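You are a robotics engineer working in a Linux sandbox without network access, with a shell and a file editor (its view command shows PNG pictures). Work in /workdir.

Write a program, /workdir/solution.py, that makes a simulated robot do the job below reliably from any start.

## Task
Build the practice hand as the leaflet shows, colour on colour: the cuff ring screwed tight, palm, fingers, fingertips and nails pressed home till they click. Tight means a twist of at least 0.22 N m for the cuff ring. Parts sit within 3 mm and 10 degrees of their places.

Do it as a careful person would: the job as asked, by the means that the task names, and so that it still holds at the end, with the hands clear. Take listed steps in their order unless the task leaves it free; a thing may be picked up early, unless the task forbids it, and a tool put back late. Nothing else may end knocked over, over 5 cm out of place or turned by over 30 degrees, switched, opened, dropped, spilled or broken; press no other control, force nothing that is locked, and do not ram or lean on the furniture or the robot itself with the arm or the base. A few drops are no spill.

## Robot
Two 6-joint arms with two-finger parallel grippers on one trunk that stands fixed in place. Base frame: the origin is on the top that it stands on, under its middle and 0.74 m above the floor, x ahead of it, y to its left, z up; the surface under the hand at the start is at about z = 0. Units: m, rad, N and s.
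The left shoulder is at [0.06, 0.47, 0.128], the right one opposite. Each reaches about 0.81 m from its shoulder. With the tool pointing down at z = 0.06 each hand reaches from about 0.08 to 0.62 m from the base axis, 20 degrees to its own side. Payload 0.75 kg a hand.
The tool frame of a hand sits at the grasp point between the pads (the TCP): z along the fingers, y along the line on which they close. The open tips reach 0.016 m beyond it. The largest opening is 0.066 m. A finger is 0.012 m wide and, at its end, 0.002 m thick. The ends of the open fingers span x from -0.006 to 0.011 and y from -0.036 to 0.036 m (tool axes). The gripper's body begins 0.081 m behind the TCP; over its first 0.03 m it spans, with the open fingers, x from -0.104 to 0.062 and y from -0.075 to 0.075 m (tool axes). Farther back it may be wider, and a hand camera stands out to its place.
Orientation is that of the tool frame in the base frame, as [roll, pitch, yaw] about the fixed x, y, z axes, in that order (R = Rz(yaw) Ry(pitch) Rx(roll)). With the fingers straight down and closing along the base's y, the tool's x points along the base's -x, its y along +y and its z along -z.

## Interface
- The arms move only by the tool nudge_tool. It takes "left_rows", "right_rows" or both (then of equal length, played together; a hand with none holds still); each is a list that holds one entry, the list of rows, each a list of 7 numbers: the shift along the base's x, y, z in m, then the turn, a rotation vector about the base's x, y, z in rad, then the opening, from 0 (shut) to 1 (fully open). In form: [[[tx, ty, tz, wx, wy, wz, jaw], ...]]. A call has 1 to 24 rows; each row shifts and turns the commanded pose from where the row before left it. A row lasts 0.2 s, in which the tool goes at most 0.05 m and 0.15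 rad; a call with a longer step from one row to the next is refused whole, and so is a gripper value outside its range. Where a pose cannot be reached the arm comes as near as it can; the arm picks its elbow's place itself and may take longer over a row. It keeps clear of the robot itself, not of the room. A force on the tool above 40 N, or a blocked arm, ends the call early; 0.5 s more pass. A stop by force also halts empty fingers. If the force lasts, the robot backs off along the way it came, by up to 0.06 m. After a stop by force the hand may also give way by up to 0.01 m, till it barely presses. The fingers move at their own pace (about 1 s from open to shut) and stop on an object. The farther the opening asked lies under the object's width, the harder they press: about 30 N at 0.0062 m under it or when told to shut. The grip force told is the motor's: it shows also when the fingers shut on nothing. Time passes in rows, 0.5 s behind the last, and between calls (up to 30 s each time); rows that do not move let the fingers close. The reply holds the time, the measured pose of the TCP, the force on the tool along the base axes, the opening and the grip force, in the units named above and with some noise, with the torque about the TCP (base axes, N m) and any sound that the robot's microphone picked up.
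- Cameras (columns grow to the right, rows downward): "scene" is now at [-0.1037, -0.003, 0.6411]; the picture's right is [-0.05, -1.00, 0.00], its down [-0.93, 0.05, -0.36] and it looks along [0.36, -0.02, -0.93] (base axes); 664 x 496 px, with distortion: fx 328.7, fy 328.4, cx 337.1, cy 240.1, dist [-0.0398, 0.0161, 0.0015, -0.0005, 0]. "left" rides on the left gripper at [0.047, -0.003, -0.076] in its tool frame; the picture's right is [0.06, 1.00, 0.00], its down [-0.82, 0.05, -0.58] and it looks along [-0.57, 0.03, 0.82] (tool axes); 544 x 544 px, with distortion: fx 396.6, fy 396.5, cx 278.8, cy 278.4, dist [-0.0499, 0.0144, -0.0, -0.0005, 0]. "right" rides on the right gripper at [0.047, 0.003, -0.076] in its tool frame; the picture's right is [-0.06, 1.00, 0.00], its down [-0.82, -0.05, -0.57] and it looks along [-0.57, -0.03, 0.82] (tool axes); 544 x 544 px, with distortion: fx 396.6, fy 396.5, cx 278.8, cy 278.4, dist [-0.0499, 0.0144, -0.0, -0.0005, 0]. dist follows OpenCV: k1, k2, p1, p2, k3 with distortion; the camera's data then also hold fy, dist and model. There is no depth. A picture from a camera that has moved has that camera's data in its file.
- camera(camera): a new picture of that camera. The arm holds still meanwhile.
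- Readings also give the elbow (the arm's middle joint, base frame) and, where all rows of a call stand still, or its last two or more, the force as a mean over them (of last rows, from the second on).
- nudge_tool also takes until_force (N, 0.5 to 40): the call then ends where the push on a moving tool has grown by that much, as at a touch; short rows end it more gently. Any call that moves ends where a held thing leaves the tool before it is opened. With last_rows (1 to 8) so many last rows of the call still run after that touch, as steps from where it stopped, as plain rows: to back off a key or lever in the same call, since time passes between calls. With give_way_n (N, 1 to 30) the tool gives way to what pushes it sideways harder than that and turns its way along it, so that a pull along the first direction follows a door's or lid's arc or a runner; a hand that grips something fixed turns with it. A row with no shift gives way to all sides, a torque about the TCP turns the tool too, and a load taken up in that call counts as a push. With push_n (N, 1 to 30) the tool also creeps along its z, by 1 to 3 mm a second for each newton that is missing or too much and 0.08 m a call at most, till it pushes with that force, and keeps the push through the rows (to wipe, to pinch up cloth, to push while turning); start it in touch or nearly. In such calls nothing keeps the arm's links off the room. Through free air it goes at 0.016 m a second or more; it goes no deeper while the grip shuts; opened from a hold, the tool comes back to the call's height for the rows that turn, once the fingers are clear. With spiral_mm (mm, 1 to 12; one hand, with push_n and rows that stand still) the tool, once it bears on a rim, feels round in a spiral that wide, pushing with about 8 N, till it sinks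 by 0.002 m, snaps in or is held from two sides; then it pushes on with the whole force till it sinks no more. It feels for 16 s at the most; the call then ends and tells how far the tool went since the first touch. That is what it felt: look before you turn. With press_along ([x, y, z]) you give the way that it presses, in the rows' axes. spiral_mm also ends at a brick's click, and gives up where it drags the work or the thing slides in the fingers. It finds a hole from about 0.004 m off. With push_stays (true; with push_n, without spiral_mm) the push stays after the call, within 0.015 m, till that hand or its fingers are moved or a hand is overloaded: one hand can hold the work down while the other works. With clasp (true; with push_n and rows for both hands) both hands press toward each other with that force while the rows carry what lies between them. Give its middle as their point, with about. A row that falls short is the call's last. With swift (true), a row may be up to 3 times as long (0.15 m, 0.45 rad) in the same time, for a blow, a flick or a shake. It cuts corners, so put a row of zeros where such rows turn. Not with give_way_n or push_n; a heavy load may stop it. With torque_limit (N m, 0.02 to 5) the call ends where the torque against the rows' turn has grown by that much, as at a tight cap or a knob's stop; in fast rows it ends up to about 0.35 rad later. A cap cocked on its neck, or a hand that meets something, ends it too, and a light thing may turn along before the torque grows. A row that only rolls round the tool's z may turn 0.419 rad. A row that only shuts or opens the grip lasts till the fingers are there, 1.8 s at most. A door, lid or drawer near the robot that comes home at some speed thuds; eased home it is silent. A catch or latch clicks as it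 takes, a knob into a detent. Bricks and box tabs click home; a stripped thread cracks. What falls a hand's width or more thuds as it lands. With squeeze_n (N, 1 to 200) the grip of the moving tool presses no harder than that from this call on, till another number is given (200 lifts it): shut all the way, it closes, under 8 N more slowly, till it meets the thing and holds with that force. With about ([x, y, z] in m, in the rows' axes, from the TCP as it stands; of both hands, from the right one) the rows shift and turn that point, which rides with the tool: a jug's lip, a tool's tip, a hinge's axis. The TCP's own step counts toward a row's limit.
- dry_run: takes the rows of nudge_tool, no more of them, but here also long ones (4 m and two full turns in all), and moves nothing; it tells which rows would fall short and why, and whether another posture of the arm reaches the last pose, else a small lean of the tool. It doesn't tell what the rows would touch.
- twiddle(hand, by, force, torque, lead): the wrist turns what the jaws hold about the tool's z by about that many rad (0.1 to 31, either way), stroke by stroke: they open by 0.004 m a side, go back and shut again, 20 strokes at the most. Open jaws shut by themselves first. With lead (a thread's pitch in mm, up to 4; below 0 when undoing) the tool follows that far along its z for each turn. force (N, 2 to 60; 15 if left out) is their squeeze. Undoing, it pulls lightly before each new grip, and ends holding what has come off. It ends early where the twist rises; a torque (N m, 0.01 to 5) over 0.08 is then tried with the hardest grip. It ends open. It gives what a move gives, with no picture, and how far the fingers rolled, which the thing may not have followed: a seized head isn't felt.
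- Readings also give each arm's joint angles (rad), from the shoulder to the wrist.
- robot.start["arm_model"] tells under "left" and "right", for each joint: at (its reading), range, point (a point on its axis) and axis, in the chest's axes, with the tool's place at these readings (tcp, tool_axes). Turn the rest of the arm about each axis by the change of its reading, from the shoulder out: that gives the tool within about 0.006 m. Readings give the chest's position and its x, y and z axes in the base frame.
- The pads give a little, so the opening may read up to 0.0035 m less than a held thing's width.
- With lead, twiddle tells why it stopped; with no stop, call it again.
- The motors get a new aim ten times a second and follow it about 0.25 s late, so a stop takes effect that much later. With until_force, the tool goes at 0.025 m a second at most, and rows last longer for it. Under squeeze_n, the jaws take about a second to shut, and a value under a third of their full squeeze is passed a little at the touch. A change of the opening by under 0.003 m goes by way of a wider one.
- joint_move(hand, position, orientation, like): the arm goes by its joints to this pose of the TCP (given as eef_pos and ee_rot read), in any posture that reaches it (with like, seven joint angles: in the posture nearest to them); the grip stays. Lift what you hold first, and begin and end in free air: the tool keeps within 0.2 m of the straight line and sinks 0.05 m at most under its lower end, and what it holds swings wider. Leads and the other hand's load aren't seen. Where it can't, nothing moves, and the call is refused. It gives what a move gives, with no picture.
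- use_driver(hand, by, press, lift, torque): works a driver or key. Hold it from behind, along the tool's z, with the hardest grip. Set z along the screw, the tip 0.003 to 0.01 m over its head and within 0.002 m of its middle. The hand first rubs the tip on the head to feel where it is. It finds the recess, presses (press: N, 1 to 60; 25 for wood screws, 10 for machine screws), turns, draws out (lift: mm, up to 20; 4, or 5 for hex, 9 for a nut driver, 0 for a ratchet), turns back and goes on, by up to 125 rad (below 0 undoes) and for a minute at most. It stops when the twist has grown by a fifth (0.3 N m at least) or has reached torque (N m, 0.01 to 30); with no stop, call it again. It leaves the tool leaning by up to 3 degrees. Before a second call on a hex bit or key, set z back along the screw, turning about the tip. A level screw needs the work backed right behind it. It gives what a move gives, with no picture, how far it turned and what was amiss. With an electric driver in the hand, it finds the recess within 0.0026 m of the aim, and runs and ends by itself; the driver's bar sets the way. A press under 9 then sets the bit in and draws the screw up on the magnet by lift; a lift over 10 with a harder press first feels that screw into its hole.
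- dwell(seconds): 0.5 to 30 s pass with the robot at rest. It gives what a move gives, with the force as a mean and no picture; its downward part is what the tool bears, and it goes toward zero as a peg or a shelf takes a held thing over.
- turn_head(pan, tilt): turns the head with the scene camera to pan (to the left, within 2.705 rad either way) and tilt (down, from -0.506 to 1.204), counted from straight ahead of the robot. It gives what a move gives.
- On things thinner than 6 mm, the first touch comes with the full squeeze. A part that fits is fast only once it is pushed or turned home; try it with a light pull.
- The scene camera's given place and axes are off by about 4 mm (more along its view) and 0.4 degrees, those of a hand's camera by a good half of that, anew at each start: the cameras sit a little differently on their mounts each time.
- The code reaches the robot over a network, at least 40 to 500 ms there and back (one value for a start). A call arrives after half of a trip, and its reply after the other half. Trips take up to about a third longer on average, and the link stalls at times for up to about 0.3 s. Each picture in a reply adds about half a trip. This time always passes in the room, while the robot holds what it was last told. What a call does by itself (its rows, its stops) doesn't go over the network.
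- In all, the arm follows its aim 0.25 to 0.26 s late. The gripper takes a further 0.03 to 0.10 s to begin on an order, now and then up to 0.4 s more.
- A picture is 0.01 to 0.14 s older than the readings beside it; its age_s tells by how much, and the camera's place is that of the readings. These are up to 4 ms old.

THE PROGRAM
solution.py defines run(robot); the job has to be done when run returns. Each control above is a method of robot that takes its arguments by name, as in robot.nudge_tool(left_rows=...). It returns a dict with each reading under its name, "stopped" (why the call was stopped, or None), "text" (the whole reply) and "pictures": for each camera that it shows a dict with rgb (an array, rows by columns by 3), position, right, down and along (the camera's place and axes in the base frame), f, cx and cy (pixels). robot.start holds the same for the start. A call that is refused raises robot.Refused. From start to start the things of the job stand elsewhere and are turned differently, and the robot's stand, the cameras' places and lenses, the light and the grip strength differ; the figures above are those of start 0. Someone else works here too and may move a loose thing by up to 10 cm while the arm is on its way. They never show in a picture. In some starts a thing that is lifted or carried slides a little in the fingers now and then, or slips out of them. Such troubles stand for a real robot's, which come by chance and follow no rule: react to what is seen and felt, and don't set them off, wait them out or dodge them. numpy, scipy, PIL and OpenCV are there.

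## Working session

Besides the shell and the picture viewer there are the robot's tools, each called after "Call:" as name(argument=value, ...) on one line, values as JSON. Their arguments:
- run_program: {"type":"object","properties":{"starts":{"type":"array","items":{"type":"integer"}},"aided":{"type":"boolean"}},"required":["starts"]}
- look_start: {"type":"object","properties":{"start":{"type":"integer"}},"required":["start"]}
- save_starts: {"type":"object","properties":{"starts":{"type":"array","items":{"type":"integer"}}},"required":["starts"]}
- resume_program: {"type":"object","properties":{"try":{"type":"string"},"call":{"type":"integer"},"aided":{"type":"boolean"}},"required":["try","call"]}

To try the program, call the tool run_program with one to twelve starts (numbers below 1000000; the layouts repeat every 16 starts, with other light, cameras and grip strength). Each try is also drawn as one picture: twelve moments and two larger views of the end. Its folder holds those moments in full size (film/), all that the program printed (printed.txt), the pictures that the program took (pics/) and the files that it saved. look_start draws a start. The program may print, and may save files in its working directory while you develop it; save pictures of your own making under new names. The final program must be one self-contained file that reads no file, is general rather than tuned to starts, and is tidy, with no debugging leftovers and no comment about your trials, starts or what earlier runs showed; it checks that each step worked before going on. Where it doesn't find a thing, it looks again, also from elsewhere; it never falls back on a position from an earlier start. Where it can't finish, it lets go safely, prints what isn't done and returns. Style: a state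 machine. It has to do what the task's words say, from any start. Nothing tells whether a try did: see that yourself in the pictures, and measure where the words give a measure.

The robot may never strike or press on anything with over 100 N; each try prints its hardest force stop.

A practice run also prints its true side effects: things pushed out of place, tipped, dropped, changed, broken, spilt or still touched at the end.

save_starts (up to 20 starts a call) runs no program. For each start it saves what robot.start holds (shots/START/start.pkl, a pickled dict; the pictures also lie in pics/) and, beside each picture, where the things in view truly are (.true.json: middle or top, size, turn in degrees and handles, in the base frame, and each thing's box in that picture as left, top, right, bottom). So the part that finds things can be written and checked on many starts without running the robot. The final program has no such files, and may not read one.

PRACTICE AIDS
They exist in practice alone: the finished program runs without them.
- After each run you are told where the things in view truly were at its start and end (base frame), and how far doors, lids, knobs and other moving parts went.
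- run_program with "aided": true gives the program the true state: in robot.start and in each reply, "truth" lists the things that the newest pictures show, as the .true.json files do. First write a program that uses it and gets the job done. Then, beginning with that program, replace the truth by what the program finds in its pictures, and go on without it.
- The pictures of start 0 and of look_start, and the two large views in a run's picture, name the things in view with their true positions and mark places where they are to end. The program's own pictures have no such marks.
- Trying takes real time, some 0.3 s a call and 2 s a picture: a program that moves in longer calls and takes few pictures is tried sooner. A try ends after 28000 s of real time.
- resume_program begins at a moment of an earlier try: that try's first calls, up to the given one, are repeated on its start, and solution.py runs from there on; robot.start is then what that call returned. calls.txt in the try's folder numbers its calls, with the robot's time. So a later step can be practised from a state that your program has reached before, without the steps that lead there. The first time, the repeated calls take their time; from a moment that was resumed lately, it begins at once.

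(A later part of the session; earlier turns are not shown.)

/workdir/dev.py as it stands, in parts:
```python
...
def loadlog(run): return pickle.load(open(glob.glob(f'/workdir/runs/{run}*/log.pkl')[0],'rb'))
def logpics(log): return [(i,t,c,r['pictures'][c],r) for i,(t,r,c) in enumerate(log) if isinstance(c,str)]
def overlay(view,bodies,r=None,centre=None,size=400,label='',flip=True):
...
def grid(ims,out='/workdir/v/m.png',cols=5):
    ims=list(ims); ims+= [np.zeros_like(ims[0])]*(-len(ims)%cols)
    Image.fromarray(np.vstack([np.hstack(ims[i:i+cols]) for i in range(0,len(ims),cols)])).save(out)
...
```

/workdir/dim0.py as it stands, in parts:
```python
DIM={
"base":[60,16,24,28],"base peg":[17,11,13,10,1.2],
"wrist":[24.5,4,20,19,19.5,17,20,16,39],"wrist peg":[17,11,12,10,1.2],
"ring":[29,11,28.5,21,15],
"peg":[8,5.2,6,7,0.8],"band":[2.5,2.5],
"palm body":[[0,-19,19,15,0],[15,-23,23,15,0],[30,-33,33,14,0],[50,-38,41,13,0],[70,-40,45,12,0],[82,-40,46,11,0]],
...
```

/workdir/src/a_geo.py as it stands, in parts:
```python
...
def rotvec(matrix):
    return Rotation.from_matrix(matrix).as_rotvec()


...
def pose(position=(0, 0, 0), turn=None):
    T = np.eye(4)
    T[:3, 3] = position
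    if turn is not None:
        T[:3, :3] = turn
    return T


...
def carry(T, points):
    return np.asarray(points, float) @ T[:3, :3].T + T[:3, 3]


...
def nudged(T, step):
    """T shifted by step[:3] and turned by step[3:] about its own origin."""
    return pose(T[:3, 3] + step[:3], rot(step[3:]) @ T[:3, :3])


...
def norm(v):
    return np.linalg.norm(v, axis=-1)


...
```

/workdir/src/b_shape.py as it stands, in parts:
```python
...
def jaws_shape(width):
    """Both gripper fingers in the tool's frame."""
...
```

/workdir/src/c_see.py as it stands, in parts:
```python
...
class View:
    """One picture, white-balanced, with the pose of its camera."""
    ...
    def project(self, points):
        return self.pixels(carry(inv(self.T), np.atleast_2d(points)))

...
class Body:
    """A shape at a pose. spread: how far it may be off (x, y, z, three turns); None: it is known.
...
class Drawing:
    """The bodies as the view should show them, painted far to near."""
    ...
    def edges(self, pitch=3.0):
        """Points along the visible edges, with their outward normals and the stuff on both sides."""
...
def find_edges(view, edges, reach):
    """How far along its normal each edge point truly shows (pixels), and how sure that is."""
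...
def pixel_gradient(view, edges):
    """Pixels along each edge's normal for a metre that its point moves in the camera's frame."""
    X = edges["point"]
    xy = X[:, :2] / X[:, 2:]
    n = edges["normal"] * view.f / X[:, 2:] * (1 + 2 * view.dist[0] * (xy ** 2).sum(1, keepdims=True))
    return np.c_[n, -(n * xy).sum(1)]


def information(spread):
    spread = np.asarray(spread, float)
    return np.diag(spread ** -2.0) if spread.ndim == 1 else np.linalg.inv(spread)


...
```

```bash
cd /workdir; cat src/a_geo.py src/b_shape.py src/c_see.py dim0.py dev.py t1.py t2.py
```

```text
import numpy as np
import cv2
from scipy.spatial.transform import Rotation

MM = 0.001
DEG = np.pi / 180
UP = np.array([0.0, 0.0, 1.0])


# ---------------------------------------------------------------- geometry

def rot(vector):
    return cv2.Rodrigues(np.asarray(vector, float))[0]


def rotvec(matrix):
    return Rotation.from_matrix(matrix).as_rotvec()


def rot_x(a):
    c, s = np.cos(a), np.sin(a)
    return np.array([[1, 0, 0], [0, c, -s], [0, s, c]])


def rot_y(a):
    c, s = np.cos(a), np.sin(a)
    return np.array([[c, 0, s], [0, 1, 0], [-s, 0, c]])


def rot_z(a):
    c, s = np.cos(a), np.sin(a)
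    return np.array([[c, -s, 0], [s, c, 0], [0, 0, 1]])


def pose(position=(0, 0, 0), turn=None):
    T = np.eye(4)
    T[:3, 3] = position
    if turn is not None:
        T[:3, :3] = turn
    return T


def inv(T):
    return pose(-T[:3, :3].T @ T[:3, 3], T[:3, :3].T)


def carry(T, points):
    return np.asarray(points, float) @ T[:3, :3].T + T[:3, 3]


def shifted(T, by):
    return pose(T[:3, 3] + by, T[:3, :3])


def nudged(T, step):
    """T shifted by step[:3] and turned by step[3:] about its own origin."""
    return pose(T[:3, 3] + step[:3], rot(step[3:]) @ T[:3, :3])


def gap(A, B):
    """The step that takes B to A."""
    return np.r_[A[:3, 3] - B[:3, 3], rotvec(A[:3, :3] @ B[:3, :3].T)]


def norm(v):
    return np.linalg.norm(v, axis=-1)


def wrap(a):
    return (a + np.pi) % (2 * np.pi) - np.pi


def heading(v):
    return np.arctan2(v[1], v[0])


def level(a):
    return np.array([np.cos(a), np.sin(a), 0.0])


def tilt_of(T):
    return np.arccos(np.clip(T[2, 2], -1, 1))
# ---------------------------------------------------------------- shapes of the parts (mm)
# A part's frame: origin under its socket, z up, the thumb toward -x, the nails toward -y.

ANY, SKIN, WHITE, DARK, METAL, HOLE, RED, YELLOW, GREEN, BLUE, PURPLE, GOLD, JAW = range(13)
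COLOURS = ("red", "yellow", "green", "blue", "purple")
PAINT = dict(zip(COLOURS, (RED, YELLOW, GREEN, BLUE, PURPLE)))


class Shape:
    """A stack of convex slabs and flat faces. Pieces of one surface have no edge between them."""

    def __init__(self):
        self.chunks, self.pieces, self.count, self.surfaces = [], [], 0, 0

    def surface(self):
        self.surfaces += 1
        return self.surfaces

    def add(self, points, stuff, surface=None, normal=(0, 0, 0), height=None, trust=1.0):
        points = np.asarray(points, float) * MM
        height = points[:, 2].mean() if height is None else height * MM
        self.chunks.append(points)
        self.pieces.append((self.count, self.count + len(points), stuff,
                            surface or self.surface(), height, trust, *normal))
        self.count += len(points)

    def loft(self, rings, stuff, cap=None, trust=1.0):
        surface = self.surface()
        for low, high in zip(rings, rings[1:]):
            self.add(np.r_[low, high], stuff, surface, trust=trust)
        if cap is not None:
            self.add(rings[-1], cap, normal=UP, trust=trust)

    def prism(self, rings, stuff, trust=1.0):
        """A loft of few corners (counterclockwise), with an edge round every face."""
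        for low, high in zip(rings, rings[1:]):
            for a in range(len(low)):
                quad = np.array([low[a - 1], low[a], high[a], high[a - 1]])
                self.add(quad, stuff, normal=np.cross(quad[1] - quad[0], quad[3] - quad[0]),
                         height=rings[-1][0, 2], trust=trust)
        self.add(rings[-1], stuff, normal=UP, trust=trust)

    def peg(self, x, y, z, size):
        wide, narrow, deep, high, bevel = size
        self.prism([key(x, y, z, wide, narrow, deep), key(x, y, z + high - bevel, wide, narrow, deep),
                    key(x, y, z + high, wide - 2.4 * bevel, narrow - 1.6 * bevel, deep - 2 * bevel)], WHITE)

    def socket(self, rim, stuff, size):
        self.add(rim, stuff, normal=-UP)
        self.add(key(0, 0, -0.02, size[0] + 2, size[1] + 1.6, size[2] + 1.6), ANY, normal=-UP, trust=0.5)

    def done(self):
        self.points = np.concatenate(self.chunks)
        table = np.array(self.pieces, float)
        self.start, self.end, self.stuff, self.surface_of = table[:, :4].T.astype(int)
        self.height, self.trust, self.normal = table[:, 4], table[:, 5], table[:, 6:]
        self.low, self.high = self.points.min(0), self.points.max(0)
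        self.middle = (self.low + self.high) / 2
        return self


def oval(z, rx, ry=None, x=0.0, y=0.0, corners=40):
    a = np.arange(corners) * 2 * np.pi / corners
    swell = 1 + (np.pi / corners) ** 2 / 3
    ry = rx if ry is None else ry
    return np.c_[x + swell * rx * np.cos(a), y + swell * ry * np.sin(a), np.full(corners, z)]


def key(x, y, z, wide, narrow, deep):
    return np.array([[x - wide / 2, y - deep / 2, z], [x + wide / 2, y - deep / 2, z],
                     [x + narrow / 2, y + deep / 2, z], [x - narrow / 2, y + deep / 2, z]])


def box(x, y, z, wide, deep):
    return key(x, y, z, wide, wide, deep)


def base_shape():
    radius, high, boss, top = DIM["base"]
    s = Shape()
    s.loft([oval(0, radius, corners=90), oval(high, radius, corners=90)], DARK, DARK)
    s.loft([oval(high, boss), oval(top, boss)], ANY, trust=0.1)
    s.add(oval(top, boss, corners=60), METAL, normal=UP)
    s.peg(0, 0, top, DIM["base peg"])
    return s.done()


def wrist_shape():
    flange, thick, rx0, ry0, rx1, ry1, rx2, ry2, top = DIM["wrist"]
    s = Shape()
    s.loft([oval(0, flange), oval(thick, flange)], SKIN, SKIN)
    s.socket(oval(0, flange), SKIN, DIM["base peg"])
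    at = np.linspace(0, 1, 7)
    rx, ry = (np.polyval(np.polyfit([0, 0.5, 1], r, 2), at) for r in ((rx0, rx1, rx2), (ry0, ry1, ry2)))
    s.loft([oval(thick + (top - thick) * t, a, b) for t, a, b in zip(at, rx, ry)], SKIN, SKIN)
    s.peg(0, 0, top, DIM["wrist peg"])
    return s.done()


def ring_shape():
    grip, grip_high, outer, inner, high = DIM["ring"]
    s = Shape()
    s.loft([oval(0, grip, corners=60), oval(grip_high, grip, corners=60),
            oval(high, outer, corners=60)], GOLD, GOLD)
    s.add(oval(high + 0.02, inner, corners=60), ANY, normal=UP)
    return s.done()


def palm_shape():
    s = Shape()
    for limb in ("palm body", "palm thumb"):
        rings = [oval(z, (x1 - x0) / 2, ry, (x0 + x1) / 2, y) for z, x0, x1, ry, y in DIM[limb]]
        s.loft(rings, SKIN, trust=0.05)
        if limb == "palm body":
            s.socket(rings[0], SKIN, DIM["wrist peg"])
    for colour in COLOURS:
        x, z, radius = DIM[colour + " stub"]
        band = z - DIM["band"][0]
        s.loft([oval(band - d, radius, x=x) for d in (8, 4, 0)], SKIN, trust=0.1)
        s.loft([oval(band, radius, x=x), oval(z, radius, x=x)], PAINT[colour], PAINT[colour])
        s.peg(x, 0, z, DIM["peg"])
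    return s.done()


def finger_shape(colour):
    foot, head, bend, top = DIM[colour + " finger"]
    band = DIM["band"][1]
    s = Shape()
    s.loft([oval(0, foot), oval(band, foot)], PAINT[colour])
    s.socket(oval(0, foot), PAINT[colour], DIM["peg"])
    rings = [oval(band, foot)]
    for t, swell, share, y in DIM["finger profile"]:
        rings.append(oval(band + (top - band) * t, (foot + (head - foot) * t) * swell, x=bend * share, y=y))
    s.loft(rings + [oval(top, head, x=bend)], SKIN, SKIN)
    s.peg(bend, 0, top, DIM["peg"])
    return s.done()


def tip_shape(colour):
    foot, radius, shelf, top, cut, slot = DIM[colour + " tip"]
    band = DIM["band"][1]
    dome, belly, slot_wide, slot_deep = DIM["tip"]
    s = Shape()
    s.loft([oval(0, foot), oval(band, foot)], PAINT[colour])
    s.socket(oval(0, foot), PAINT[colour], DIM["peg"])
    rings = [oval(band + (shelf - band) * t, foot + (radius - foot) * t + belly * 4 * t * (1 - t))
             for t in np.linspace(0, 1, 6)]
    surface, flat = s.surface(), s.surface()
    for low, high in zip(rings, rings[1:]):
        s.add(np.r_[low, high], SKIN, surface)
    s.add(rings[-1], SKIN, normal=UP)
    s.add(box(0, -slot, shelf + 0.02, slot_wide, slot_deep), HOLE, normal=UP)
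    neck = top - dome * radius
    steps = [(shelf, radius), ((shelf + neck) / 2, radius)]
    steps += [(neck + dome * radius * np.sin(a), radius * np.cos(a)) for a in np.arange(0, 85, 12) * DEG]
    rings = [np.maximum(oval(z, r), [-99, -cut, 0]) for z, r in steps]
    chords = [box(0, -cut, z, 2 * np.sqrt(max(r * r - cut * cut, 0)), 0) for z, r in steps]
    for k in range(len(steps) - 1):
        s.add(np.r_[rings[k], rings[k + 1], chords[k], chords[k + 1]], SKIN, surface)
        if k < 8:
            s.add(np.r_[chords[k], chords[k + 1]], SKIN, flat, normal=(0, -1, 0),
                  height=(steps[k][0] + steps[k + 1][0]) / 2 + 0.01)
    return s.done()


def nail_shape(colour, tab=True):
    """Its origin is the middle of the tab's root."""
    wide, front = DIM[colour + " nail"]
    back, backing, backing_wide, tab_wide, tab_deep, tab_long, curve = DIM["nail"]
    s = Shape()
    if tab:
        s.prism([box(0, 0, -tab_long, tab_wide, tab_deep), box(0, 0, 0, tab_wide, tab_deep)], SKIN)

    def arc(z, half, y):
        x = np.linspace(-1, 1, 9) * half
        return np.c_[x, y - front + x * x / (curve * wide), np.full(9, z)]

    profile = DIM["nail profile"]
    arcs = [arc(z, share * wide / 2, y) for z, share, y in profile]
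    shell, skin = s.surface(), s.surface()
    half = backing_wide * wide / 2
    for low, high in zip(arcs, arcs[1:]):
        z0, z1 = low[0, 2], high[0, 2]
        block = np.r_[box(0, back - 0.5, z0, 2 * half, 1), box(0, back - 0.5, z1, 2 * half, 1)]
        if z0 < backing:
            s.add(block, SKIN, skin, trust=0.5)
        s.add(np.r_[low, high, low + (0, 0.8, 0), high + (0, 0.8, 0)], PAINT[colour], shell,
              height=(z0 + z1) / 2 + 0.01)
        if z0 < backing:
            s.add(block, SKIN, skin, normal=(0, 1, 0), height=(z0 + z1) / 2 + 0.02, trust=0.5)
    return s.done()


def board_shape(nails):
    long, wide, high = DIM["board"]
    s = Shape()
    s.prism([box(0, 0, 0, long, wide), box(0, 0, high, long, wide)], DARK, trust=0.4)
    if nails:
        pitch, row, block_wide, block_deep, top, peg_row = DIM["nail board"]
        for k in range(-2, 3):
            s.prism([box(k * pitch, row, z, block_wide, block_deep) for z in (high, top)], WHITE)
        s.peg(0, peg_row, high, DIM["wrist peg"])
    else:
        pitch, row = DIM["finger board"]
        for k in range(-2, 3):
            for y in (-row, row):
                s.peg(k * pitch, y, high, DIM["peg"])
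    return s.done()


def jaws_shape(width):
    """Both gripper fingers in the tool's frame."""
    s = Shape()
    for side in (-1, 1):
        rings = [np.array([[x, side * (width / MM / 2 + y), z] for x in (x0, x1) for y in (inner, outer)])
                 for z, x0, x1, inner, outer in DIM["jaw"]]
        s.loft(rings, JAW)
    return s.done()
# ---------------------------------------------------------------- pictures

# For each stuff: hue (degrees in the log-colour plane), its tolerance, least and most
# colourfulness, least and most brightness against the table.
LOOKS = np.array([
    (0, 999, -9, 9, -9, 9),          # any
    (-42, 20, 0.16, 1.15, 0.1, 9),   # skin
    (0, 999, -9, 0.2, 0.33, 9),      # white
    (0, 999, -9, 0.28, -9, 0.6),     # dark
    (0, 999, -9, 0.22, -9, 9),       # metal
    (0, 999, -9, 9, -9, 0.55),       # hole
    (3, 24, 0.4, 9, -9, 9),          # red
    (-78, 16, 0.55, 9, 0.1, 9),      # yellow
    (-152, 35, 0.25, 9, -9, 9),      # green
    (135, 35, 0.42, 9, -9, 9),       # blue
    (53, 26, 0.3, 9, -9, 9),         # purple
    (-76, 18, 0.45, 9, -9, 9),       # gold
    (0, 999, -9, 0.28, -9, 0.4),     # jaw
], np.float32)


def ramp(x, width):
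    return np.clip(0.5 + x / width, 0, 1)


class View:
    """One picture, white-balanced, with the pose of its camera."""

    def __init__(self, picture, white=None):
        axes = np.column_stack([picture[k] for k in ("right", "down", "along")])
        self.T = pose(picture["position"], Rotation.from_matrix(axes).as_matrix())
        self.f = np.array([picture["f"], picture.get("fy", picture["f"])])
        self.centre = np.array([picture["cx"], picture["cy"]])
        self.dist = np.array(picture.get("dist", np.zeros(5)), float)
        rgb = np.asarray(picture["rgb"], np.float32)[..., :3]
        self.size = np.array(rgb.shape[1::-1])
        sample = rgb[::4, ::4].reshape(-1, 3) + 1
        pale = sample[(sample.max(1) < 1.22 * sample.min(1)) & (sample.max(1) < 252)]
        bright = pale[pale.sum(1) >= 0.8 * np.percentile(pale.sum(1), 92)] if len(pale) > 200 else sample
        self.white = np.median(bright, axis=0) if white is None else white
        self.rgb = cv2.GaussianBlur(rgb * (200 / self.white).astype(np.float32), (0, 0), 0.6)
        self.masks = {}

    def pixels(self, points):
        """Where points in the camera's frame show."""
        x, y = (points[:, :2] / np.maximum(points[:, 2:], 0.01)).T
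        k1, k2, p1, p2 = self.dist[:4]
        r = np.minimum(x * x + y * y, 2.0)
        k = 1 + k1 * r + k2 * r * r
        return self.centre + self.f * np.c_[x * k + 2 * p1 * x * y + p2 * (r + 2 * x * x),
                                            y * k + 2 * p2 * x * y + p1 * (r + 2 * y * y)]

    def project(self, points):
        return self.pixels(carry(inv(self.T), np.atleast_2d(points)))

    def rays(self, pixels):
        K = np.array([[self.f[0], 0, self.centre[0]], [0, self.f[1], self.centre[1]], [0, 0, 1]])
        xy = cv2.undistortPoints(np.array(pixels, float).reshape(-1, 1, 2), K, self.dist)[:, 0]
        rays = np.c_[xy, np.ones(len(xy))] @ self.T[:3, :3].T
        return rays / norm(rays)[:, None]

    def on_plane(self, pixels, z):
        rays = self.rays(pixels)
        return self.T[:3, 3] + rays * ((z - self.T[2, 3]) / np.minimum(rays[:, 2:], -0.02))

    def mask(self, stuff):
        if stuff not in self.masks:
            if "traits" not in self.masks:
                self.masks["traits"] = traits(self.rgb)
            self.masks[stuff] = likeness(self.masks["traits"], LOOKS[stuff])
        return self.masks[stuff]


def traits(rgb):
    logs = np.log(np.maximum(rgb, 0) + 8)
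    a, b = logs[..., 0] - logs[..., 1], logs[..., 2] - logs[..., 1]
    return np.degrees(np.arctan2(b, a)), np.hypot(a, b), rgb.mean(-1) / 200


def likeness(seen, look):
    hue, strength, light = seen
    off = np.abs((hue - look[0] + 180) % 360 - 180)
    return (ramp(look[1] - off, 10) * ramp(strength - look[2], 0.12) * ramp(look[3] - strength, 0.15)
            * ramp(light - look[4], 0.12) * ramp(look[5] - light, 0.2))


class Body:
    """A shape at a pose. spread: how far it may be off (x, y, z, three turns); None: it is known.
    A held body has its pose in the camera's frame. A mute one only hides others."""

    def __init__(self, shape, T, spread=None, held=False, mute=False, on=None):
        self.shape, self.T, self.held, self.mute, self.on = shape, T, held, mute, on
        self.spread = spread
< truncated lines 394-399 >
...) @ self.T

    def root(self):
        return self if self.on is None else self.on.root()


class Drawing:
    """The bodies as the view should show them, painted far to near."""

    def __init__(self, view, bodies):
        clouds, rows, count = [], [], 0
        for b, body in enumerate(bodies):
            s, T = body.shape, body.in_camera(view)
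            eye = inv(T)[:3, 3]
            cloud = carry(T, s.points)
            facing = ((eye - s.points[s.start]) * s.normal).sum(1) >= 0
            shown = facing & (np.minimum.reduceat(cloud[:, 2], s.start) > 0.012)
            far = np.abs(s.height - eye[2]) - (s.stuff == JAW)
            rows.append(np.c_[far, s.start + count, s.end + count, s.stuff, s.surface_of + 1000 * b,
                              s.trust * (not body.mute), np.full(len(far), b)][shown])
            clouds.append(cloud)
            count += len(cloud)
        self.cloud = np.concatenate(clouds)
        self.first = np.cumsum([0] + [len(c) for c in clouds])
        self.uv = np.clip(view.pixels(self.cloud), -1500, 2000).astype(np.float32)
        rows = np.concatenate(rows)
        rows = np.r_[[[9, 0, 0, ANY, -1, 0, -1]], rows[np.argsort(-rows[:, 0], kind="stable")]]
        self.stuff, self.surface, self.body = rows[:, [3, 4, 6]].T.astype(int)
        self.trust = rows[:, 5]
        self.ranks = np.zeros(view.size[::-1], np.uint16)
        self.hulls = []
        fixed = np.round(self.uv * 16).astype(np.int32)
        for rank, (start, end) in enumerate(rows[1:, 1:3].astype(int).tolist(), 1):
            hull = cv2.convexHull(self.uv[start:end], returnPoints=False)[:, 0] + start
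            cv2.fillConvexPoly(self.ranks, fixed[hull], rank, 8, 4)
            if self.trust[rank] > 0 and len(hull) > 2:
                self.hulls.append((rank, hull))

    def rank_at(self, uv):
        u, v = np.round(uv).astype(int).T
        return self.ranks[np.clip(v, 0, self.ranks.shape[0] - 1), np.clip(u, 0, self.ranks.shape[1] - 1)]

    def edges(self, pitch=3.0):
        """Points along the visible edges, with their outward normals and the stuff on both sides."""
        if not self.hulls:
            return None
        a = np.concatenate([h for _, h in self.hulls])
        sizes = np.array([len(h) for _, h in self.hulls])
        following = np.arange(1, len(a) + 1)
        following[np.cumsum(sizes) - 1] -= sizes
        b, rank = a[following], np.repeat([r for r, _ in self.hulls], sizes)
        along = (self.uv[b] - self.uv[a]).astype(float)
        length = norm(along) + 1e-9
        reach = np.cumsum(length)
        at = np.arange(pitch / 2, reach[-1], pitch)
        k = np.searchsorted(reach, at)
        t = (1 - (reach[k] - at) / length[k])[:, None]
        a, b, rank = a[k], b[k], rank[k]
        uv = self.uv[a] + t * along[k]
        normal = along[k][:, ::-1] * (1, -1) / length[k][:, None]
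        inner, outer = self.rank_at(uv - 1.2 * normal), self.rank_at(uv + 1.6 * normal)
        keep = ((self.surface[inner] == self.surface[rank]) & (outer < rank)
                & (self.surface[outer] != self.surface[rank])
                & (self.stuff[self.rank_at(uv + 5 * normal)] != JAW)
                & (uv > 6).all(1) & (uv < np.array(self.ranks.shape[::-1]) - 7).all(1))
        a, b, t, rank, outer = a[keep], b[keep], t[keep], rank[keep], outer[keep]
        return dict(uv=uv[keep], normal=normal[keep], point=self.cloud[a] * (1 - t) + self.cloud[b] * t,
                    inside=self.stuff[rank], outside=self.stuff[outer], trust=self.trust[rank],
                    body=self.body[rank], corners=(a, b, t))


def find_edges(view, edges, reach):
    """How far along its normal each edge point truly shows (pixels), and how sure that is."""
    steps = np.arange(-reach - 3, reach + 3.1, 0.5, dtype=np.float32)
    line = edges["uv"][:, None] + steps[None, :, None] * edges["normal"][:, None]
    side = edges["normal"][:, None, ::-1] * (1, -1)
    colours = sum(cv2.remap(view.rgb, (line + k * side).astype(np.float32), None, cv2.INTER_LINEAR,
                            borderMode=cv2.BORDER_REPLICATE) for k in (-1, 0, 1)) / 3
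    n = len(steps)
    slope = norm(colours[:, 7:n - 3] - colours[:, 3:n - 7])
    seen = traits(colours)
    inner = likeness(seen, LOOKS[edges["inside"]].T[..., None])
    outer = likeness(seen, LOOKS[edges["outside"]].T[..., None])
    unknown = ((edges["outside"] == ANY) & np.isin(edges["inside"], (SKIN, DARK, GOLD)))[:, None]
    outer = np.where(unknown, 1 - 0.7 * inner, outer)
    mid, before, after = slope[:, 1:-1], slope[:, :-2], slope[:, 2:]
    fits = (0.08 + 0.92 * np.maximum(inner[:, 2:n - 10], inner[:, :n - 12])) \
        * (0.08 + 0.92 * np.maximum(outer[:, 10:n - 2], outer[:, 12:]))
    score = (mid >= before) * (mid > after) * mid ** 2 / (mid ** 2 + 18 ** 2) * fits
    best = np.argmax(score * np.exp(-0.7 * (steps[6:-6] / reach) ** 2), axis=1)
    row = np.arange(len(best))
    mid, before, after = mid[row, best], before[row, best], after[row, best]
    offset = steps[6:-6][best] + 0.25 * np.clip((after - before) / (2 * mid - before - after + 1e-6), -1, 1)
    return offset, score[row, best]


def pixel_gradient(view, edges):
    """Pixels along each edge's normal for a metre that its point moves in the camera's frame."""
    X = edges["point"]
    xy = X[:, :2] / X[:, 2:]
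    n = edges["normal"] * view.f / X[:, 2:] * (1 + 2 * view.dist[0] * (xy ** 2).sum(1, keepdims=True))
    return np.c_[n, -(n * xy).sum(1)]


def information(spread):
    spread = np.asarray(spread, float)
    return np.diag(spread ** -2.0) if spread.ndim == 1 else np.linalg.inv(spread)


def fit(view, bodies, camera_spread, reaches=(6, 4, 3, 2, 2), prior=None):
    """Moves the camera and the loose bodies till their edges lie on those of the picture."""
    loose = [b for b in bodies if b.spread is not None]
    starts = [view.T if prior is None else prior] + [b.T for b in loose]
    weights = [information(camera_spread)] + [information(b.spread) for b in loose]
    size = 6 * len(starts)
    for reach in reaches:
        edges = Drawing(view, bodies).edges()
        if edges is None or len(edges["uv"]) < 8:
            for body in bodies:
                body.match = body.seen = 0.0
            return None
        offset, score = find_edges(view, edges, reach)
        g, X = pixel_gradient(view, edges), edges["point"]
        J = np.zeros((len(g), size))
        free = ~np.array([b.root().held for b in bodies])[edges["body"]]
        J[free, :6] = -np.c_[g @ view.T[:3, :3].T, np.cross(X, g) @ view.T[:3, :3].T][free]
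        for k, body in enumerate(loose, 1):
            rows = np.array([b is body or b.on is body or b.root() is body for b in bodies])[edges["body"]]
            T = body.in_camera(view)
            axes = body.T[:3, :3] @ T[:3, :3].T
            J[rows, 6 * k:6 * k + 6] = np.c_[g @ axes.T, np.cross(X - T[:3, 3], g) @ axes.T][rows]
        H0 = np.zeros((size, size))
        for k, w in enumerate(weights):
            H0[6 * k:6 * k + 6, 6 * k:6 * k + 6] = w
        pull = H0 @ np.concatenate([gap(T0, b.T) for T0, b in zip(starts, [view] + loose)])
        step = np.zeros(size)
        for width in np.array([0.8, 0.5, 0.3, 0.3]) * reach:
            w = score * edges["trust"] / (1 + ((offset - J @ step) / width) ** 2) ** 2
            H = H0 + J.T @ (J * w[:, None])
            step = np.linalg.solve(H, pull + J.T @ (w * offset))
        for k, thing in enumerate([view] + loose):
            thing.T = nudged(thing.T, step[6 * k:6 * k + 6])
    good = np.minimum(score / 0.4, 1) * np.exp(-0.5 * ((offset - J @ step) / 0.8) ** 2)
    plain = edges["trust"] * np.where(edges["inside"] == edges["outside"], 0.25, 1)
    for k, body in enumerate(bodies):
        rows = edges["body"] == k
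        body.seen = plain[rows].sum()
        body.match = (good * plain)[rows].sum() / (body.seen + 1e-6)
    covariance = np.linalg.inv(H)
    for k, thing in enumerate([view] + loose):
        thing.covariance = covariance[6 * k:6 * k + 6, 6 * k:6 * k + 6]
    return edges, offset - J @ step, w


def slide(view, bodies, reach):
    """The shift in the picture, up to reach pixels, that best lays the bodies' colours on it."""
    drawing = Drawing(view, bodies)
    stuff = drawing.stuff[drawing.ranks]
    shown = np.array([not (b.mute or b.root().held) for b in bodies] + [False])[drawing.body][drawing.ranks]
    if shown.sum() < 20:
        return np.zeros(2), 0.0
    x, y, w, h = cv2.boundingRect(cv2.dilate(shown.astype(np.uint8), np.ones((13, 13), np.uint8)))
    stuff, shown = stuff[y:y + h, x:x + w], shown[y:y + h, x:x + w]
    total, full = 0.0, 1e-6
    for kind in np.unique(stuff[shown]):
        if kind in (ANY, METAL, WHITE, HOLE):
            continue
        inside = ((stuff == kind) & shown).astype(np.uint8)
        around = cv2.dilate(inside, np.ones((11, 11), np.uint8)) * (stuff != kind) * (stuff != JAW)
        core = cv2.erode(inside, np.ones((15, 15), np.uint8))
        weight = 3.0 if RED <= kind <= PURPLE else 1.0 if kind != DARK else 0.5
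        pattern = weight * (inside - 0.8 * core - 0.6 * around).astype(np.float32)
        seen = cv2.copyMakeBorder(view.mask(kind), reach, reach, reach, reach, cv2.BORDER_REPLICATE)
        total = total + cv2.matchTemplate(seen[y:y + h + 2 * reach, x:x + w + 2 * reach], pattern, cv2.TM_CCORR)
        full += pattern[pattern > 0].sum()
    if np.isscalar(total):
        return np.zeros(2), 0.0
    steps = np.arange(-reach, reach + 1) / reach
    score = total / full - 0.12 * (steps[:, None] ** 2 + steps ** 2)
    v, u = np.unravel_index(np.argmax(score), score.shape)
    return np.array([u - reach, v - reach], float), total[v, u] / full


def swing(view, point, shift):
    """Turns the camera so that the point shows that many pixels away."""
    uv = view.project(point)[0]
    now, wanted = view.rays([uv, uv + shift])
    view.T = nudged(view.T, np.r_[0, 0, 0, np.cross(wanted, now)])
DIM={
"base":[60,16,24,28],"base peg":[17,11,13,10,1.2],
"wrist":[24.5,4,20,19,19.5,17,20,16,39],"wrist peg":[17,11,12,10,1.2],
"ring":[29,11,28.5,21,15],
"peg":[8,5.2,6,7,0.8],"band":[2.5,2.5],
"palm body":[[0,-19,19,15,0],[15,-23,23,15,0],[30,-33,33,14,0],[50,-38,41,13,0],[70,-40,45,12,0],[82,-40,46,11,0]],
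"palm thumb":[[20,-45,-20,8,0],[28,-65,-20,11,0],[36,-71,-35,11,0],[42,-72,-50,10.5,0]],
"red stub":[-65,50,10.5],"yellow stub":[-32,98,9],"green stub":[-9,102,9.25],"blue stub":[15,99,8.75],"purple stub":[37,90,8],
"finger profile":[[.1,1,0,0],[.2,1,0,0],[.3,1,.1,0],[.4,1,.25,0],[.45,1,.35,0],[.5,1,.5,0],[.6,1,.65,0],[.7,1,.85,0],[.8,1,1,0],[.9,1,1,0]],
"red finger":[10.3,10,-5,30],"yellow finger":[9,8.6,-4,42],"green finger":[9.25,8.9,-1.5,47],"blue finger":[8.75,8.4,2,44],"purple finger":[8,7.7,6,33],
"tip":[1.0,0.2,7,2.6],
"red tip":[10,9.6,22,36,3.5,5.5],"yellow tip":[8.6,8.2,26,40,3,5],"green tip":[8.9,8.5,29,43,3,5],"blue tip":[8.4,8,27,41,3,5],"purple tip":[7.7,7.4,22,36,2.5,4.5],
"nail":[1.8,11,0.95,6,2,6,1.0],
"nail profile":[[0,.7,0],[4,.95,0],[8,1,0],[12,1,0],[17,1,0],[22,.93,0],[26,.8,0],[29,.62,0],[30,.45,0]],
"red nail":[17,5],"yellow nail":[14.3,4],"green nail":[15,4.2],"blue nail":[14,4],"purple nail":[13,3.7],
"board":[250,110,10],"nail board":[48,-37,19,13,18,30],"finger board":[48,30],
}
DIM["jaw"]=[[16,-3,3,0,2],[-10,-12,12,0.5,13],[-40,-23,23,1.2,26],[-58,-29,29,1.6,28]]
"""loads the src pieces into one namespace"""
import glob,pickle,json,os,sys,time
def _load(upto='c'):
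    g=globals()
    if os.path.exists('/workdir/dim.json'): g['DIM']=json.load(open('/workdir/dim.json'))
    else: exec(open('/workdir/dim0.py').read(),g)
    for f in sorted(glob.glob('/workdir/src/[a-%s]_*.py'%upto)): exec(compile(open(f).read(),f,'exec'),g)
_load()
np.set_printoptions(precision=3,suppress=True,linewidth=200)
from PIL import Image,ImageDraw
def loadlog(run): return pickle.load(open(glob.glob(f'/workdir/runs/{run}*/log.pkl')[0],'rb'))
def logpics(log): return [(i,t,c,r['pictures'][c],r) for i,(t,r,c) in enumerate(log) if isinstance(c,str)]
def overlay(view,bodies,r=None,centre=None,size=400,label='',flip=True):
    d=Drawing(view,bodies); e=d.edges(2.0)
    im=np.clip(view.rgb,0,255).astype(np.uint8)
    if centre is None: centre=view.size/2 if r is None or e is None or not len(e['uv']) else (e['uv'].min(0)+e['uv'].max(0))/2
    if r is None: r=view.size.max()/2
    s=size/(2*r); M=np.array([[s,0,size/2-s*centre[0]],[0,s,size/2-s*centre[1]]])
    if flip: M=np.array([[-s,0,size/2+s*centre[0]],[0,-s,size/2+s*centre[1]]])
    im=cv2.warpAffine(im,M,(size,size),flags=cv2.INTER_CUBIC)
    if e is not None and len(e['uv']):
        off,sc=find_edges(view,e,2)
        for uv,o,c in zip(e['uv']@M[:,:2].T+M[:,2],off,sc):
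            cv2.circle(im,tuple(int(x) for x in np.round(uv*4)),3,(0,255,0) if c>.15 and abs(o)<.8 else (255,0,255),-1,cv2.LINE_AA,2)
    cv2.putText(im,label,(2,12),0,0.42,(255,255,0),1,cv2.LINE_AA)
    return im
def grid(ims,out='/workdir/v/m.png',cols=5):
    ims=list(ims); ims+= [np.zeros_like(ims[0])]*(-len(ims)%cols)
    Image.fromarray(np.vstack([np.hstack(ims[i:i+cols]) for i in range(0,len(ims),cols)])).save(out)
def builder(name):
    c=name.split('-')[0].split()[0]
    if 'base' in name: return base_shape()
    if 'wrist' in name: return wrist_shape()
    if 'ring' in name: return ring_shape()
    if 'palm' in name: return palm_shape()
    if 'board' in name: return board_shape('nail' in name)
    if 'nail' in name: return nail_shape(c,False)
    if 'tip' in name: return tip_shape(c)
    return finger_shape(c)
def true_pose(t,shape):
    R=rot_z(t['yaw']*DEG); m=shape.middle.copy(); m[2]=0
    return pose(np.r_[t['centre'][:2],t['foot_top_z'][0]+(0.006 if 'nail tip' in t['name'] else 0)]-R@m,R)
from dev import *
L=loadlog('009_start8'); P=logpics(L); T={}
for i,t,c,p,r in P: T.update({x['name']:x for x in r['truth']})
print([ (n,T[n]['centre'],T[n]['yaw']) for n in T if 'nail' in n])
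ims=[]
for i,t,c,p,r in P[::4]:
    v=View(p); bodies=[Body(builder(n),true_pose(x,builder(n))) for n,x in T.items() if n!='leaflet']
    t0=time.time(); sh,sc=slide(v,bodies,60); t1=time.time(); swing(v,np.array(T[t]['centre']),sh)
    fit(v,bodies,[.006]*3+[.05]*3,(8,6,4,3,2)); t2=time.time()
    print(i,t,sh,round(sc,2),'%.2f %.2f'%(t1-t0,t2-t1),gap(v.T,View(p).T)*[1e3,1e3,1e3,57,57,57])
    ims.append(overlay(v,bodies,size=480,label=f'{i} {t}'))
grid(ims,cols=4)
from dev import *
from scipy.optimize import least_squares
P=[x for x in logpics(loadlog('008')) if x[0] in (9,13,44,48,4,38)]+logpics(loadlog('004'))[4:5]+logpics(loadlog('004'))[16:17]
def toolT(r,h): return pose(r[h+'_eef_pos'],Rotation.from_euler('xyz',r[h+'_ee_rot']).as_matrix())
ims=[]
for i,t,c,p,r in P:
    v=View(p); M=inv(toolT(r,c))@v.T; print(i,c,M[:3,3],r[c+'_grip_width'])
    b=Body(jaws_shape(r[c+'_grip_width']),inv(M),held=True)
    v.rgb=200*(np.maximum(v.rgb,0)/200)**0.6
    ims.append(overlay(v,[b],size=480,label=f'{i} {t}'))
grid(ims,cols=4)
```

```bash
cd /workdir; sed -n 78,96p src/c_see.py; cat > t2.py <<'E'
from dev import *
P=[x for x in logpics(loadlog('008')) if x[0] in (9,13,44,48,4,38)]+[x for x in logpics(loadlog('009_start8'))][3:40:20]
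def toolT(r,h): return pose(r[h+'_eef_pos'],Rotation.from_euler('xyz',r[h+'_ee_rot']).as_matrix())
ims=[]
for i,t,c,p,r in P:
    v=View(p); M=inv(toolT(r,c))@v.T; print(i,c,M[:3,3],r[c+'_grip_width'])
    b=Body(jaws_shape(r[c+'_grip_width']),inv(M),held=True)
    v.rgb=200*(np.maximum(v.rgb,0)/200)**0.6
    ims.append(overlay(v,[b],size=480,label=f'{i} {t}'))
grid(ims,cols=4)
E
python3 t2.py
```

```text
def likeness(seen, look):
    hue, strength, light = seen
    off = np.abs((hue - look[0] + 180) % 360 - 180)
    return (ramp(look[1] - off, 10) * ramp(strength - look[2], 0.12) * ramp(look[3] - strength, 0.15)
            * ramp(light - look[4], 0.12) * ramp(look[5] - light, 0.2))


class Body:
    """A shape at a pose. spread: how far it may be off (x, y, z, three turns); None: it is known.
    A held body has its pose in the camera's frame. A mute one only hides others."""

    def __init__(self, shape, T, spread=None, held=False, mute=False, on=None):
        self.shape, self.T, self.held, self.mute, self.on = shape, T, held, mute, on
        self.spread = spread
        self.match = self.seen = 0.0

    def in_camera(self, view):
9 right [ 0.047  0.003 -0.076] 0.026
13 right [ 0.047  0.003 -0.077] 0.0037
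38 left [ 0.048 -0.003 -0.076] 0.04
44 left [ 0.048 -0.003 -0.076] 0.04
48 left [ 0.048 -0.003 -0.077] 0.0158
17 left [ 0.048 -0.002 -0.076] 0.066
102 left [ 0.046 -0.003 -0.076] 0.066
```

View /workdir/v/m.png

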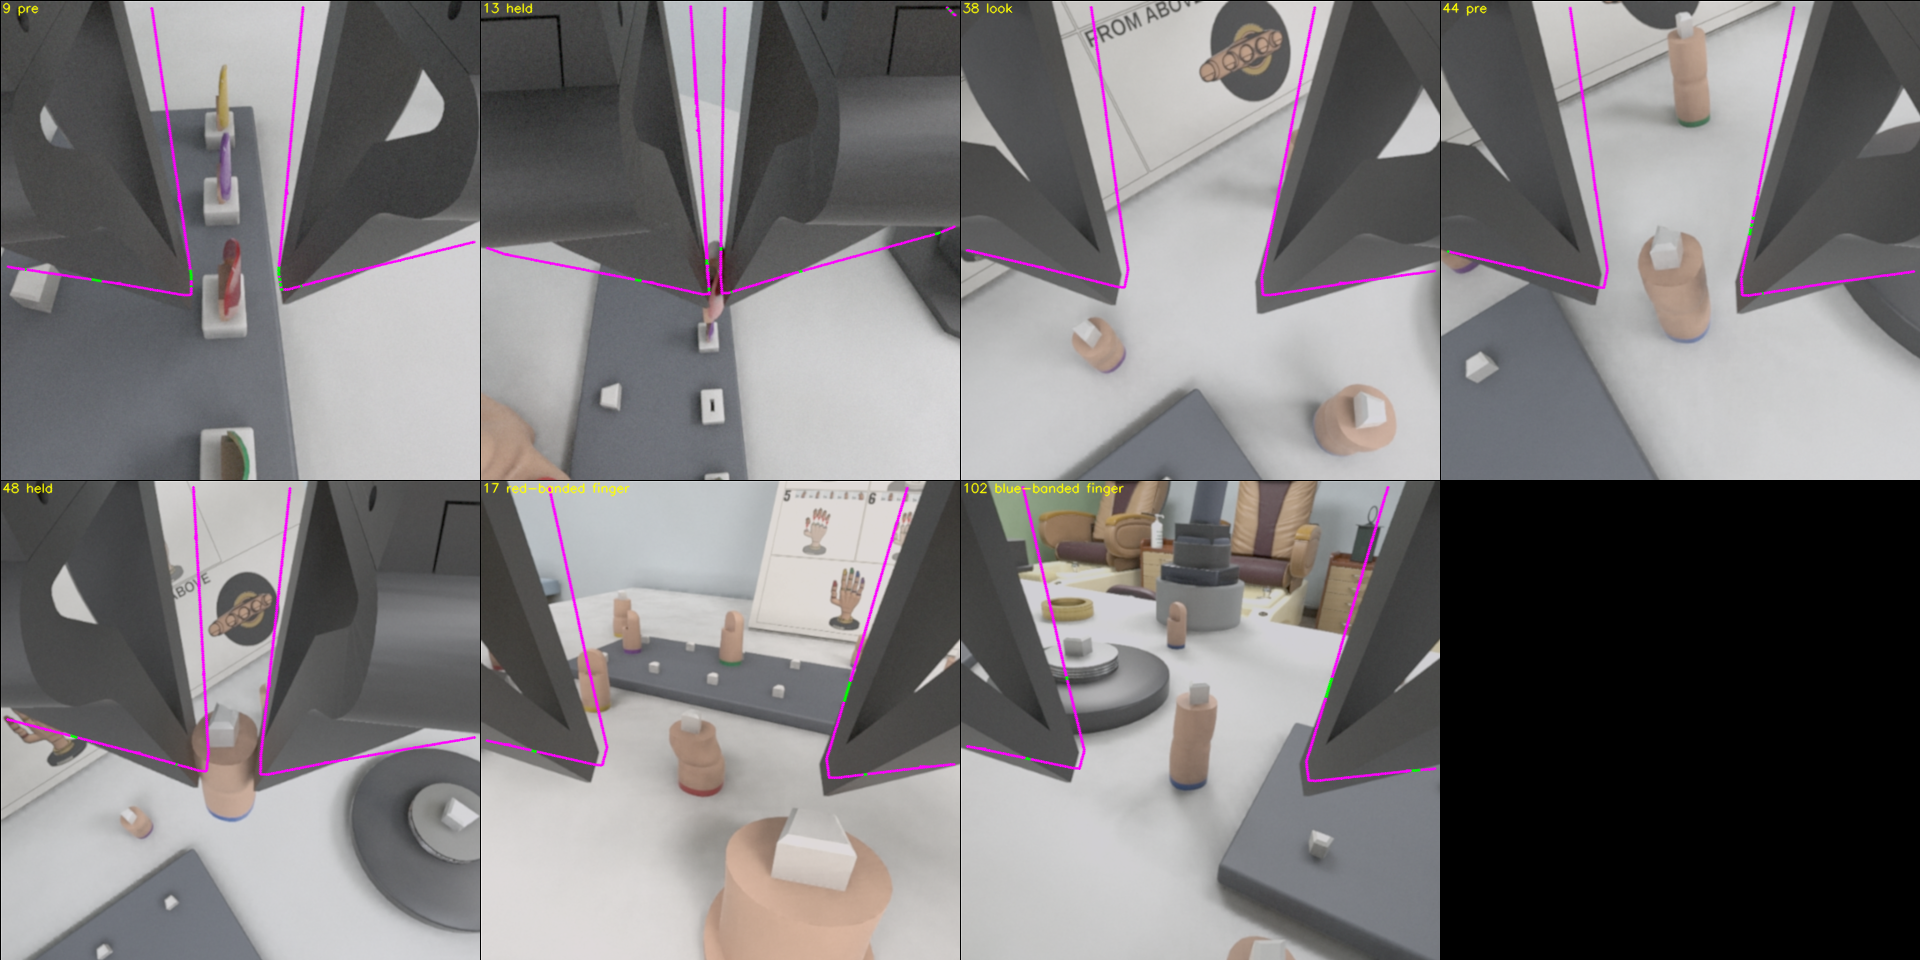

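```bash
cd /workdir; cat > bj.py <<'E'
"""fit the jaw model"""
import dev
from dev import *
import copy
def toolT(r,h): return pose(r[h+'_eef_pos'],Rotation.from_euler('xyz',r[h+'_ee_rot']).as_matrix())
P=[('8',x) for x in logpics(loadlog('008')) if x[0] in (9,13,44,48,38,14,15)]+[('8',x) for x in logpics(loadlog('009_start8'))[3::9]]+[('0',x) for x in logpics(loadlog('009_start0'))[3::9]]
P=[(s,x) for s,x in P if x[2]!='scene']
DIM['jaw']=[[17,-3,5,0,2],[-10,-12,13,1.5,12],[-50,-26,26,3.5,26]]
keys=sorted({(s,x[2]) for s,x in P}); print(keys,len(P))
NOM={}
for k in keys:
    Ms=[inv(toolT(x[4],x[2]))@View(x[3]).T for s,x in P if (s,x[2])==k]
    NOM[k]=pose(np.mean([m[:3,3] for m in Ms],0),Rotation.from_matrix([m[:3,:3] for m in Ms]).mean().as_matrix()); print(k,NOM[k][:3,3]*1e3,np.std([m[:3,3] for m in Ms],0)*1e3,rotvec(NOM[k][:3,:3])/DEG)
T={k:inv(NOM[k]) for k in keys}
V=[View(x[3]) for s,x in P]
for v in V: v.rgb=(200*(np.maximum(v.rgb,0)/200)**0.8).astype(np.float32)
idx=[(i,j) for i in range(3) for j in range(5)]; d0=np.array(DIM['jaw'],float)
for reach in (20,14,10,6,4,3,2,2):
    n=6*len(keys)+len(idx); H=np.zeros((n,n)); b=np.zeros(n); res=[]
    for (s,x),v in zip(P,V):
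        w=x[4][x[2]+'_grip_width']; k=keys.index((s,x[2])); sh=jaws_shape(w); body=Body(sh,T[keys[k]],held=True)
        e=Drawing(v,[body]).edges(); e['outside'][:]=WHITE; off,sc=find_edges(v,e,reach); g=pixel_gradient(v,e); J=np.zeros((len(g),n))
        J[:,6*k:6*k+6]=np.c_[g,np.cross(e['point']-body.T[:3,3],g)]
        a,bb,t=e['corners']
        for m,(i,j) in enumerate(idx):
            DIM['jaw'][i][j]+=.1; dp=(jaws_shape(w).points-sh.points)/.1@body.T[:3,:3].T; DIM['jaw'][i][j]-=.1
            J[:,6*len(keys)+m]=((dp[a]*(1-t)+dp[bb]*t)*g).sum(1)
        wt=sc/(1+(off/(.6*reach))**2)**2*(norm(e['uv']-v.project(carry(toolT(x[4],x[2]),[0,0,.016]))[0])<260)
        H+=J.T@(J*wt[:,None])*.1; b+=J.T@(wt*off)*.1; res.append(np.sqrt((wt*off**2).sum()/wt.sum()))
    for k,key_ in enumerate(keys):
        W=information([.002]*3+[.005]*3); H[6*k:6*k+6,6*k:6*k+6]+=W; b[6*k:6*k+6]+=W@gap(inv(NOM[key_]),T[key_])
    for m,(i,j) in enumerate(idx):
        sg=.01 if j==0 and i>0 else 5; q=6*len(keys)+m; H[q,q]+=sg**-2; b[q]+=(d0[i,j]-DIM['jaw'][i][j])/sg**2
    st=np.linalg.solve(H,b)
    for k,key_ in enumerate(keys): T[key_]=nudged(T[key_],st[6*k:6*k+6])
    for m,(i,j) in enumerate(idx): DIM['jaw'][i][j]+=st[6*len(keys)+m]
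    print(reach,np.mean(res))
print(np.array(DIM['jaw']).round(2).tolist())
for k in keys: print(k,gap(inv(T[k]),NOM[k])*[1e3,1e3,1e3,57,57,57], inv(T[k])[:3,3]*1e3)
grid([overlay(v,[Body(jaws_shape(x[4][x[2]+'_grip_width']),T[(s,x[2])],held=True)],size=480,label=str(x[0])) for (s,x),v in list(zip(P,V))[::2][:8]],cols=4)
E
python3 bj.py
```

```text
[('0', 'left'), ('0', 'right'), ('8', 'left'), ('8', 'right')] 16
('0', 'left') [ 46.721  -2.882 -75.695] [0.557 0.262 0.41 ] [-28.089 -26.389  83.651]
('0', 'right') [ 46.76    2.631 -75.446] [0. 0. 0.] [-26.833 -28.682  90.162]
('8', 'left') [ 47.44   -3.125 -75.956] [0.54  0.367 0.409] [-28.117 -26.481  83.666]
('8', 'right') [ 46.906   3.141 -75.965] [0.372 0.139 0.419] [-26.84  -28.545  90.198]
20 6.1265783
14 2.3077378
10 1.430359
6 0.93432105
4 0.6175011
3 0.36879516
2 0.22412632
2 0.21166137
[[15.59, -2.57, 7.33, 0.02, 1.76], [-10.0, -11.71, 12.49, 2.52, 12.79], [-50.0, -26.09, 20.95, 6.64, 29.57]]
('0', 'left') [ 2.514  1.45  -1.97  -0.062 -0.174 -0.108] [ 49.235  -1.432 -77.665]
('0', 'right') [-1.411 -0.107 -0.146  0.147  0.025 -0.02 ] [ 45.349   2.524 -75.591]
('8', 'left') [-1.016 -2.148 -1.064 -0.206  0.087 -0.05 ] [ 46.424  -5.273 -77.02 ]
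('8', 'right') [ 0.325  0.174 -1.237  0.     0.056  0.068] [ 47.231   3.315 -77.202]
```

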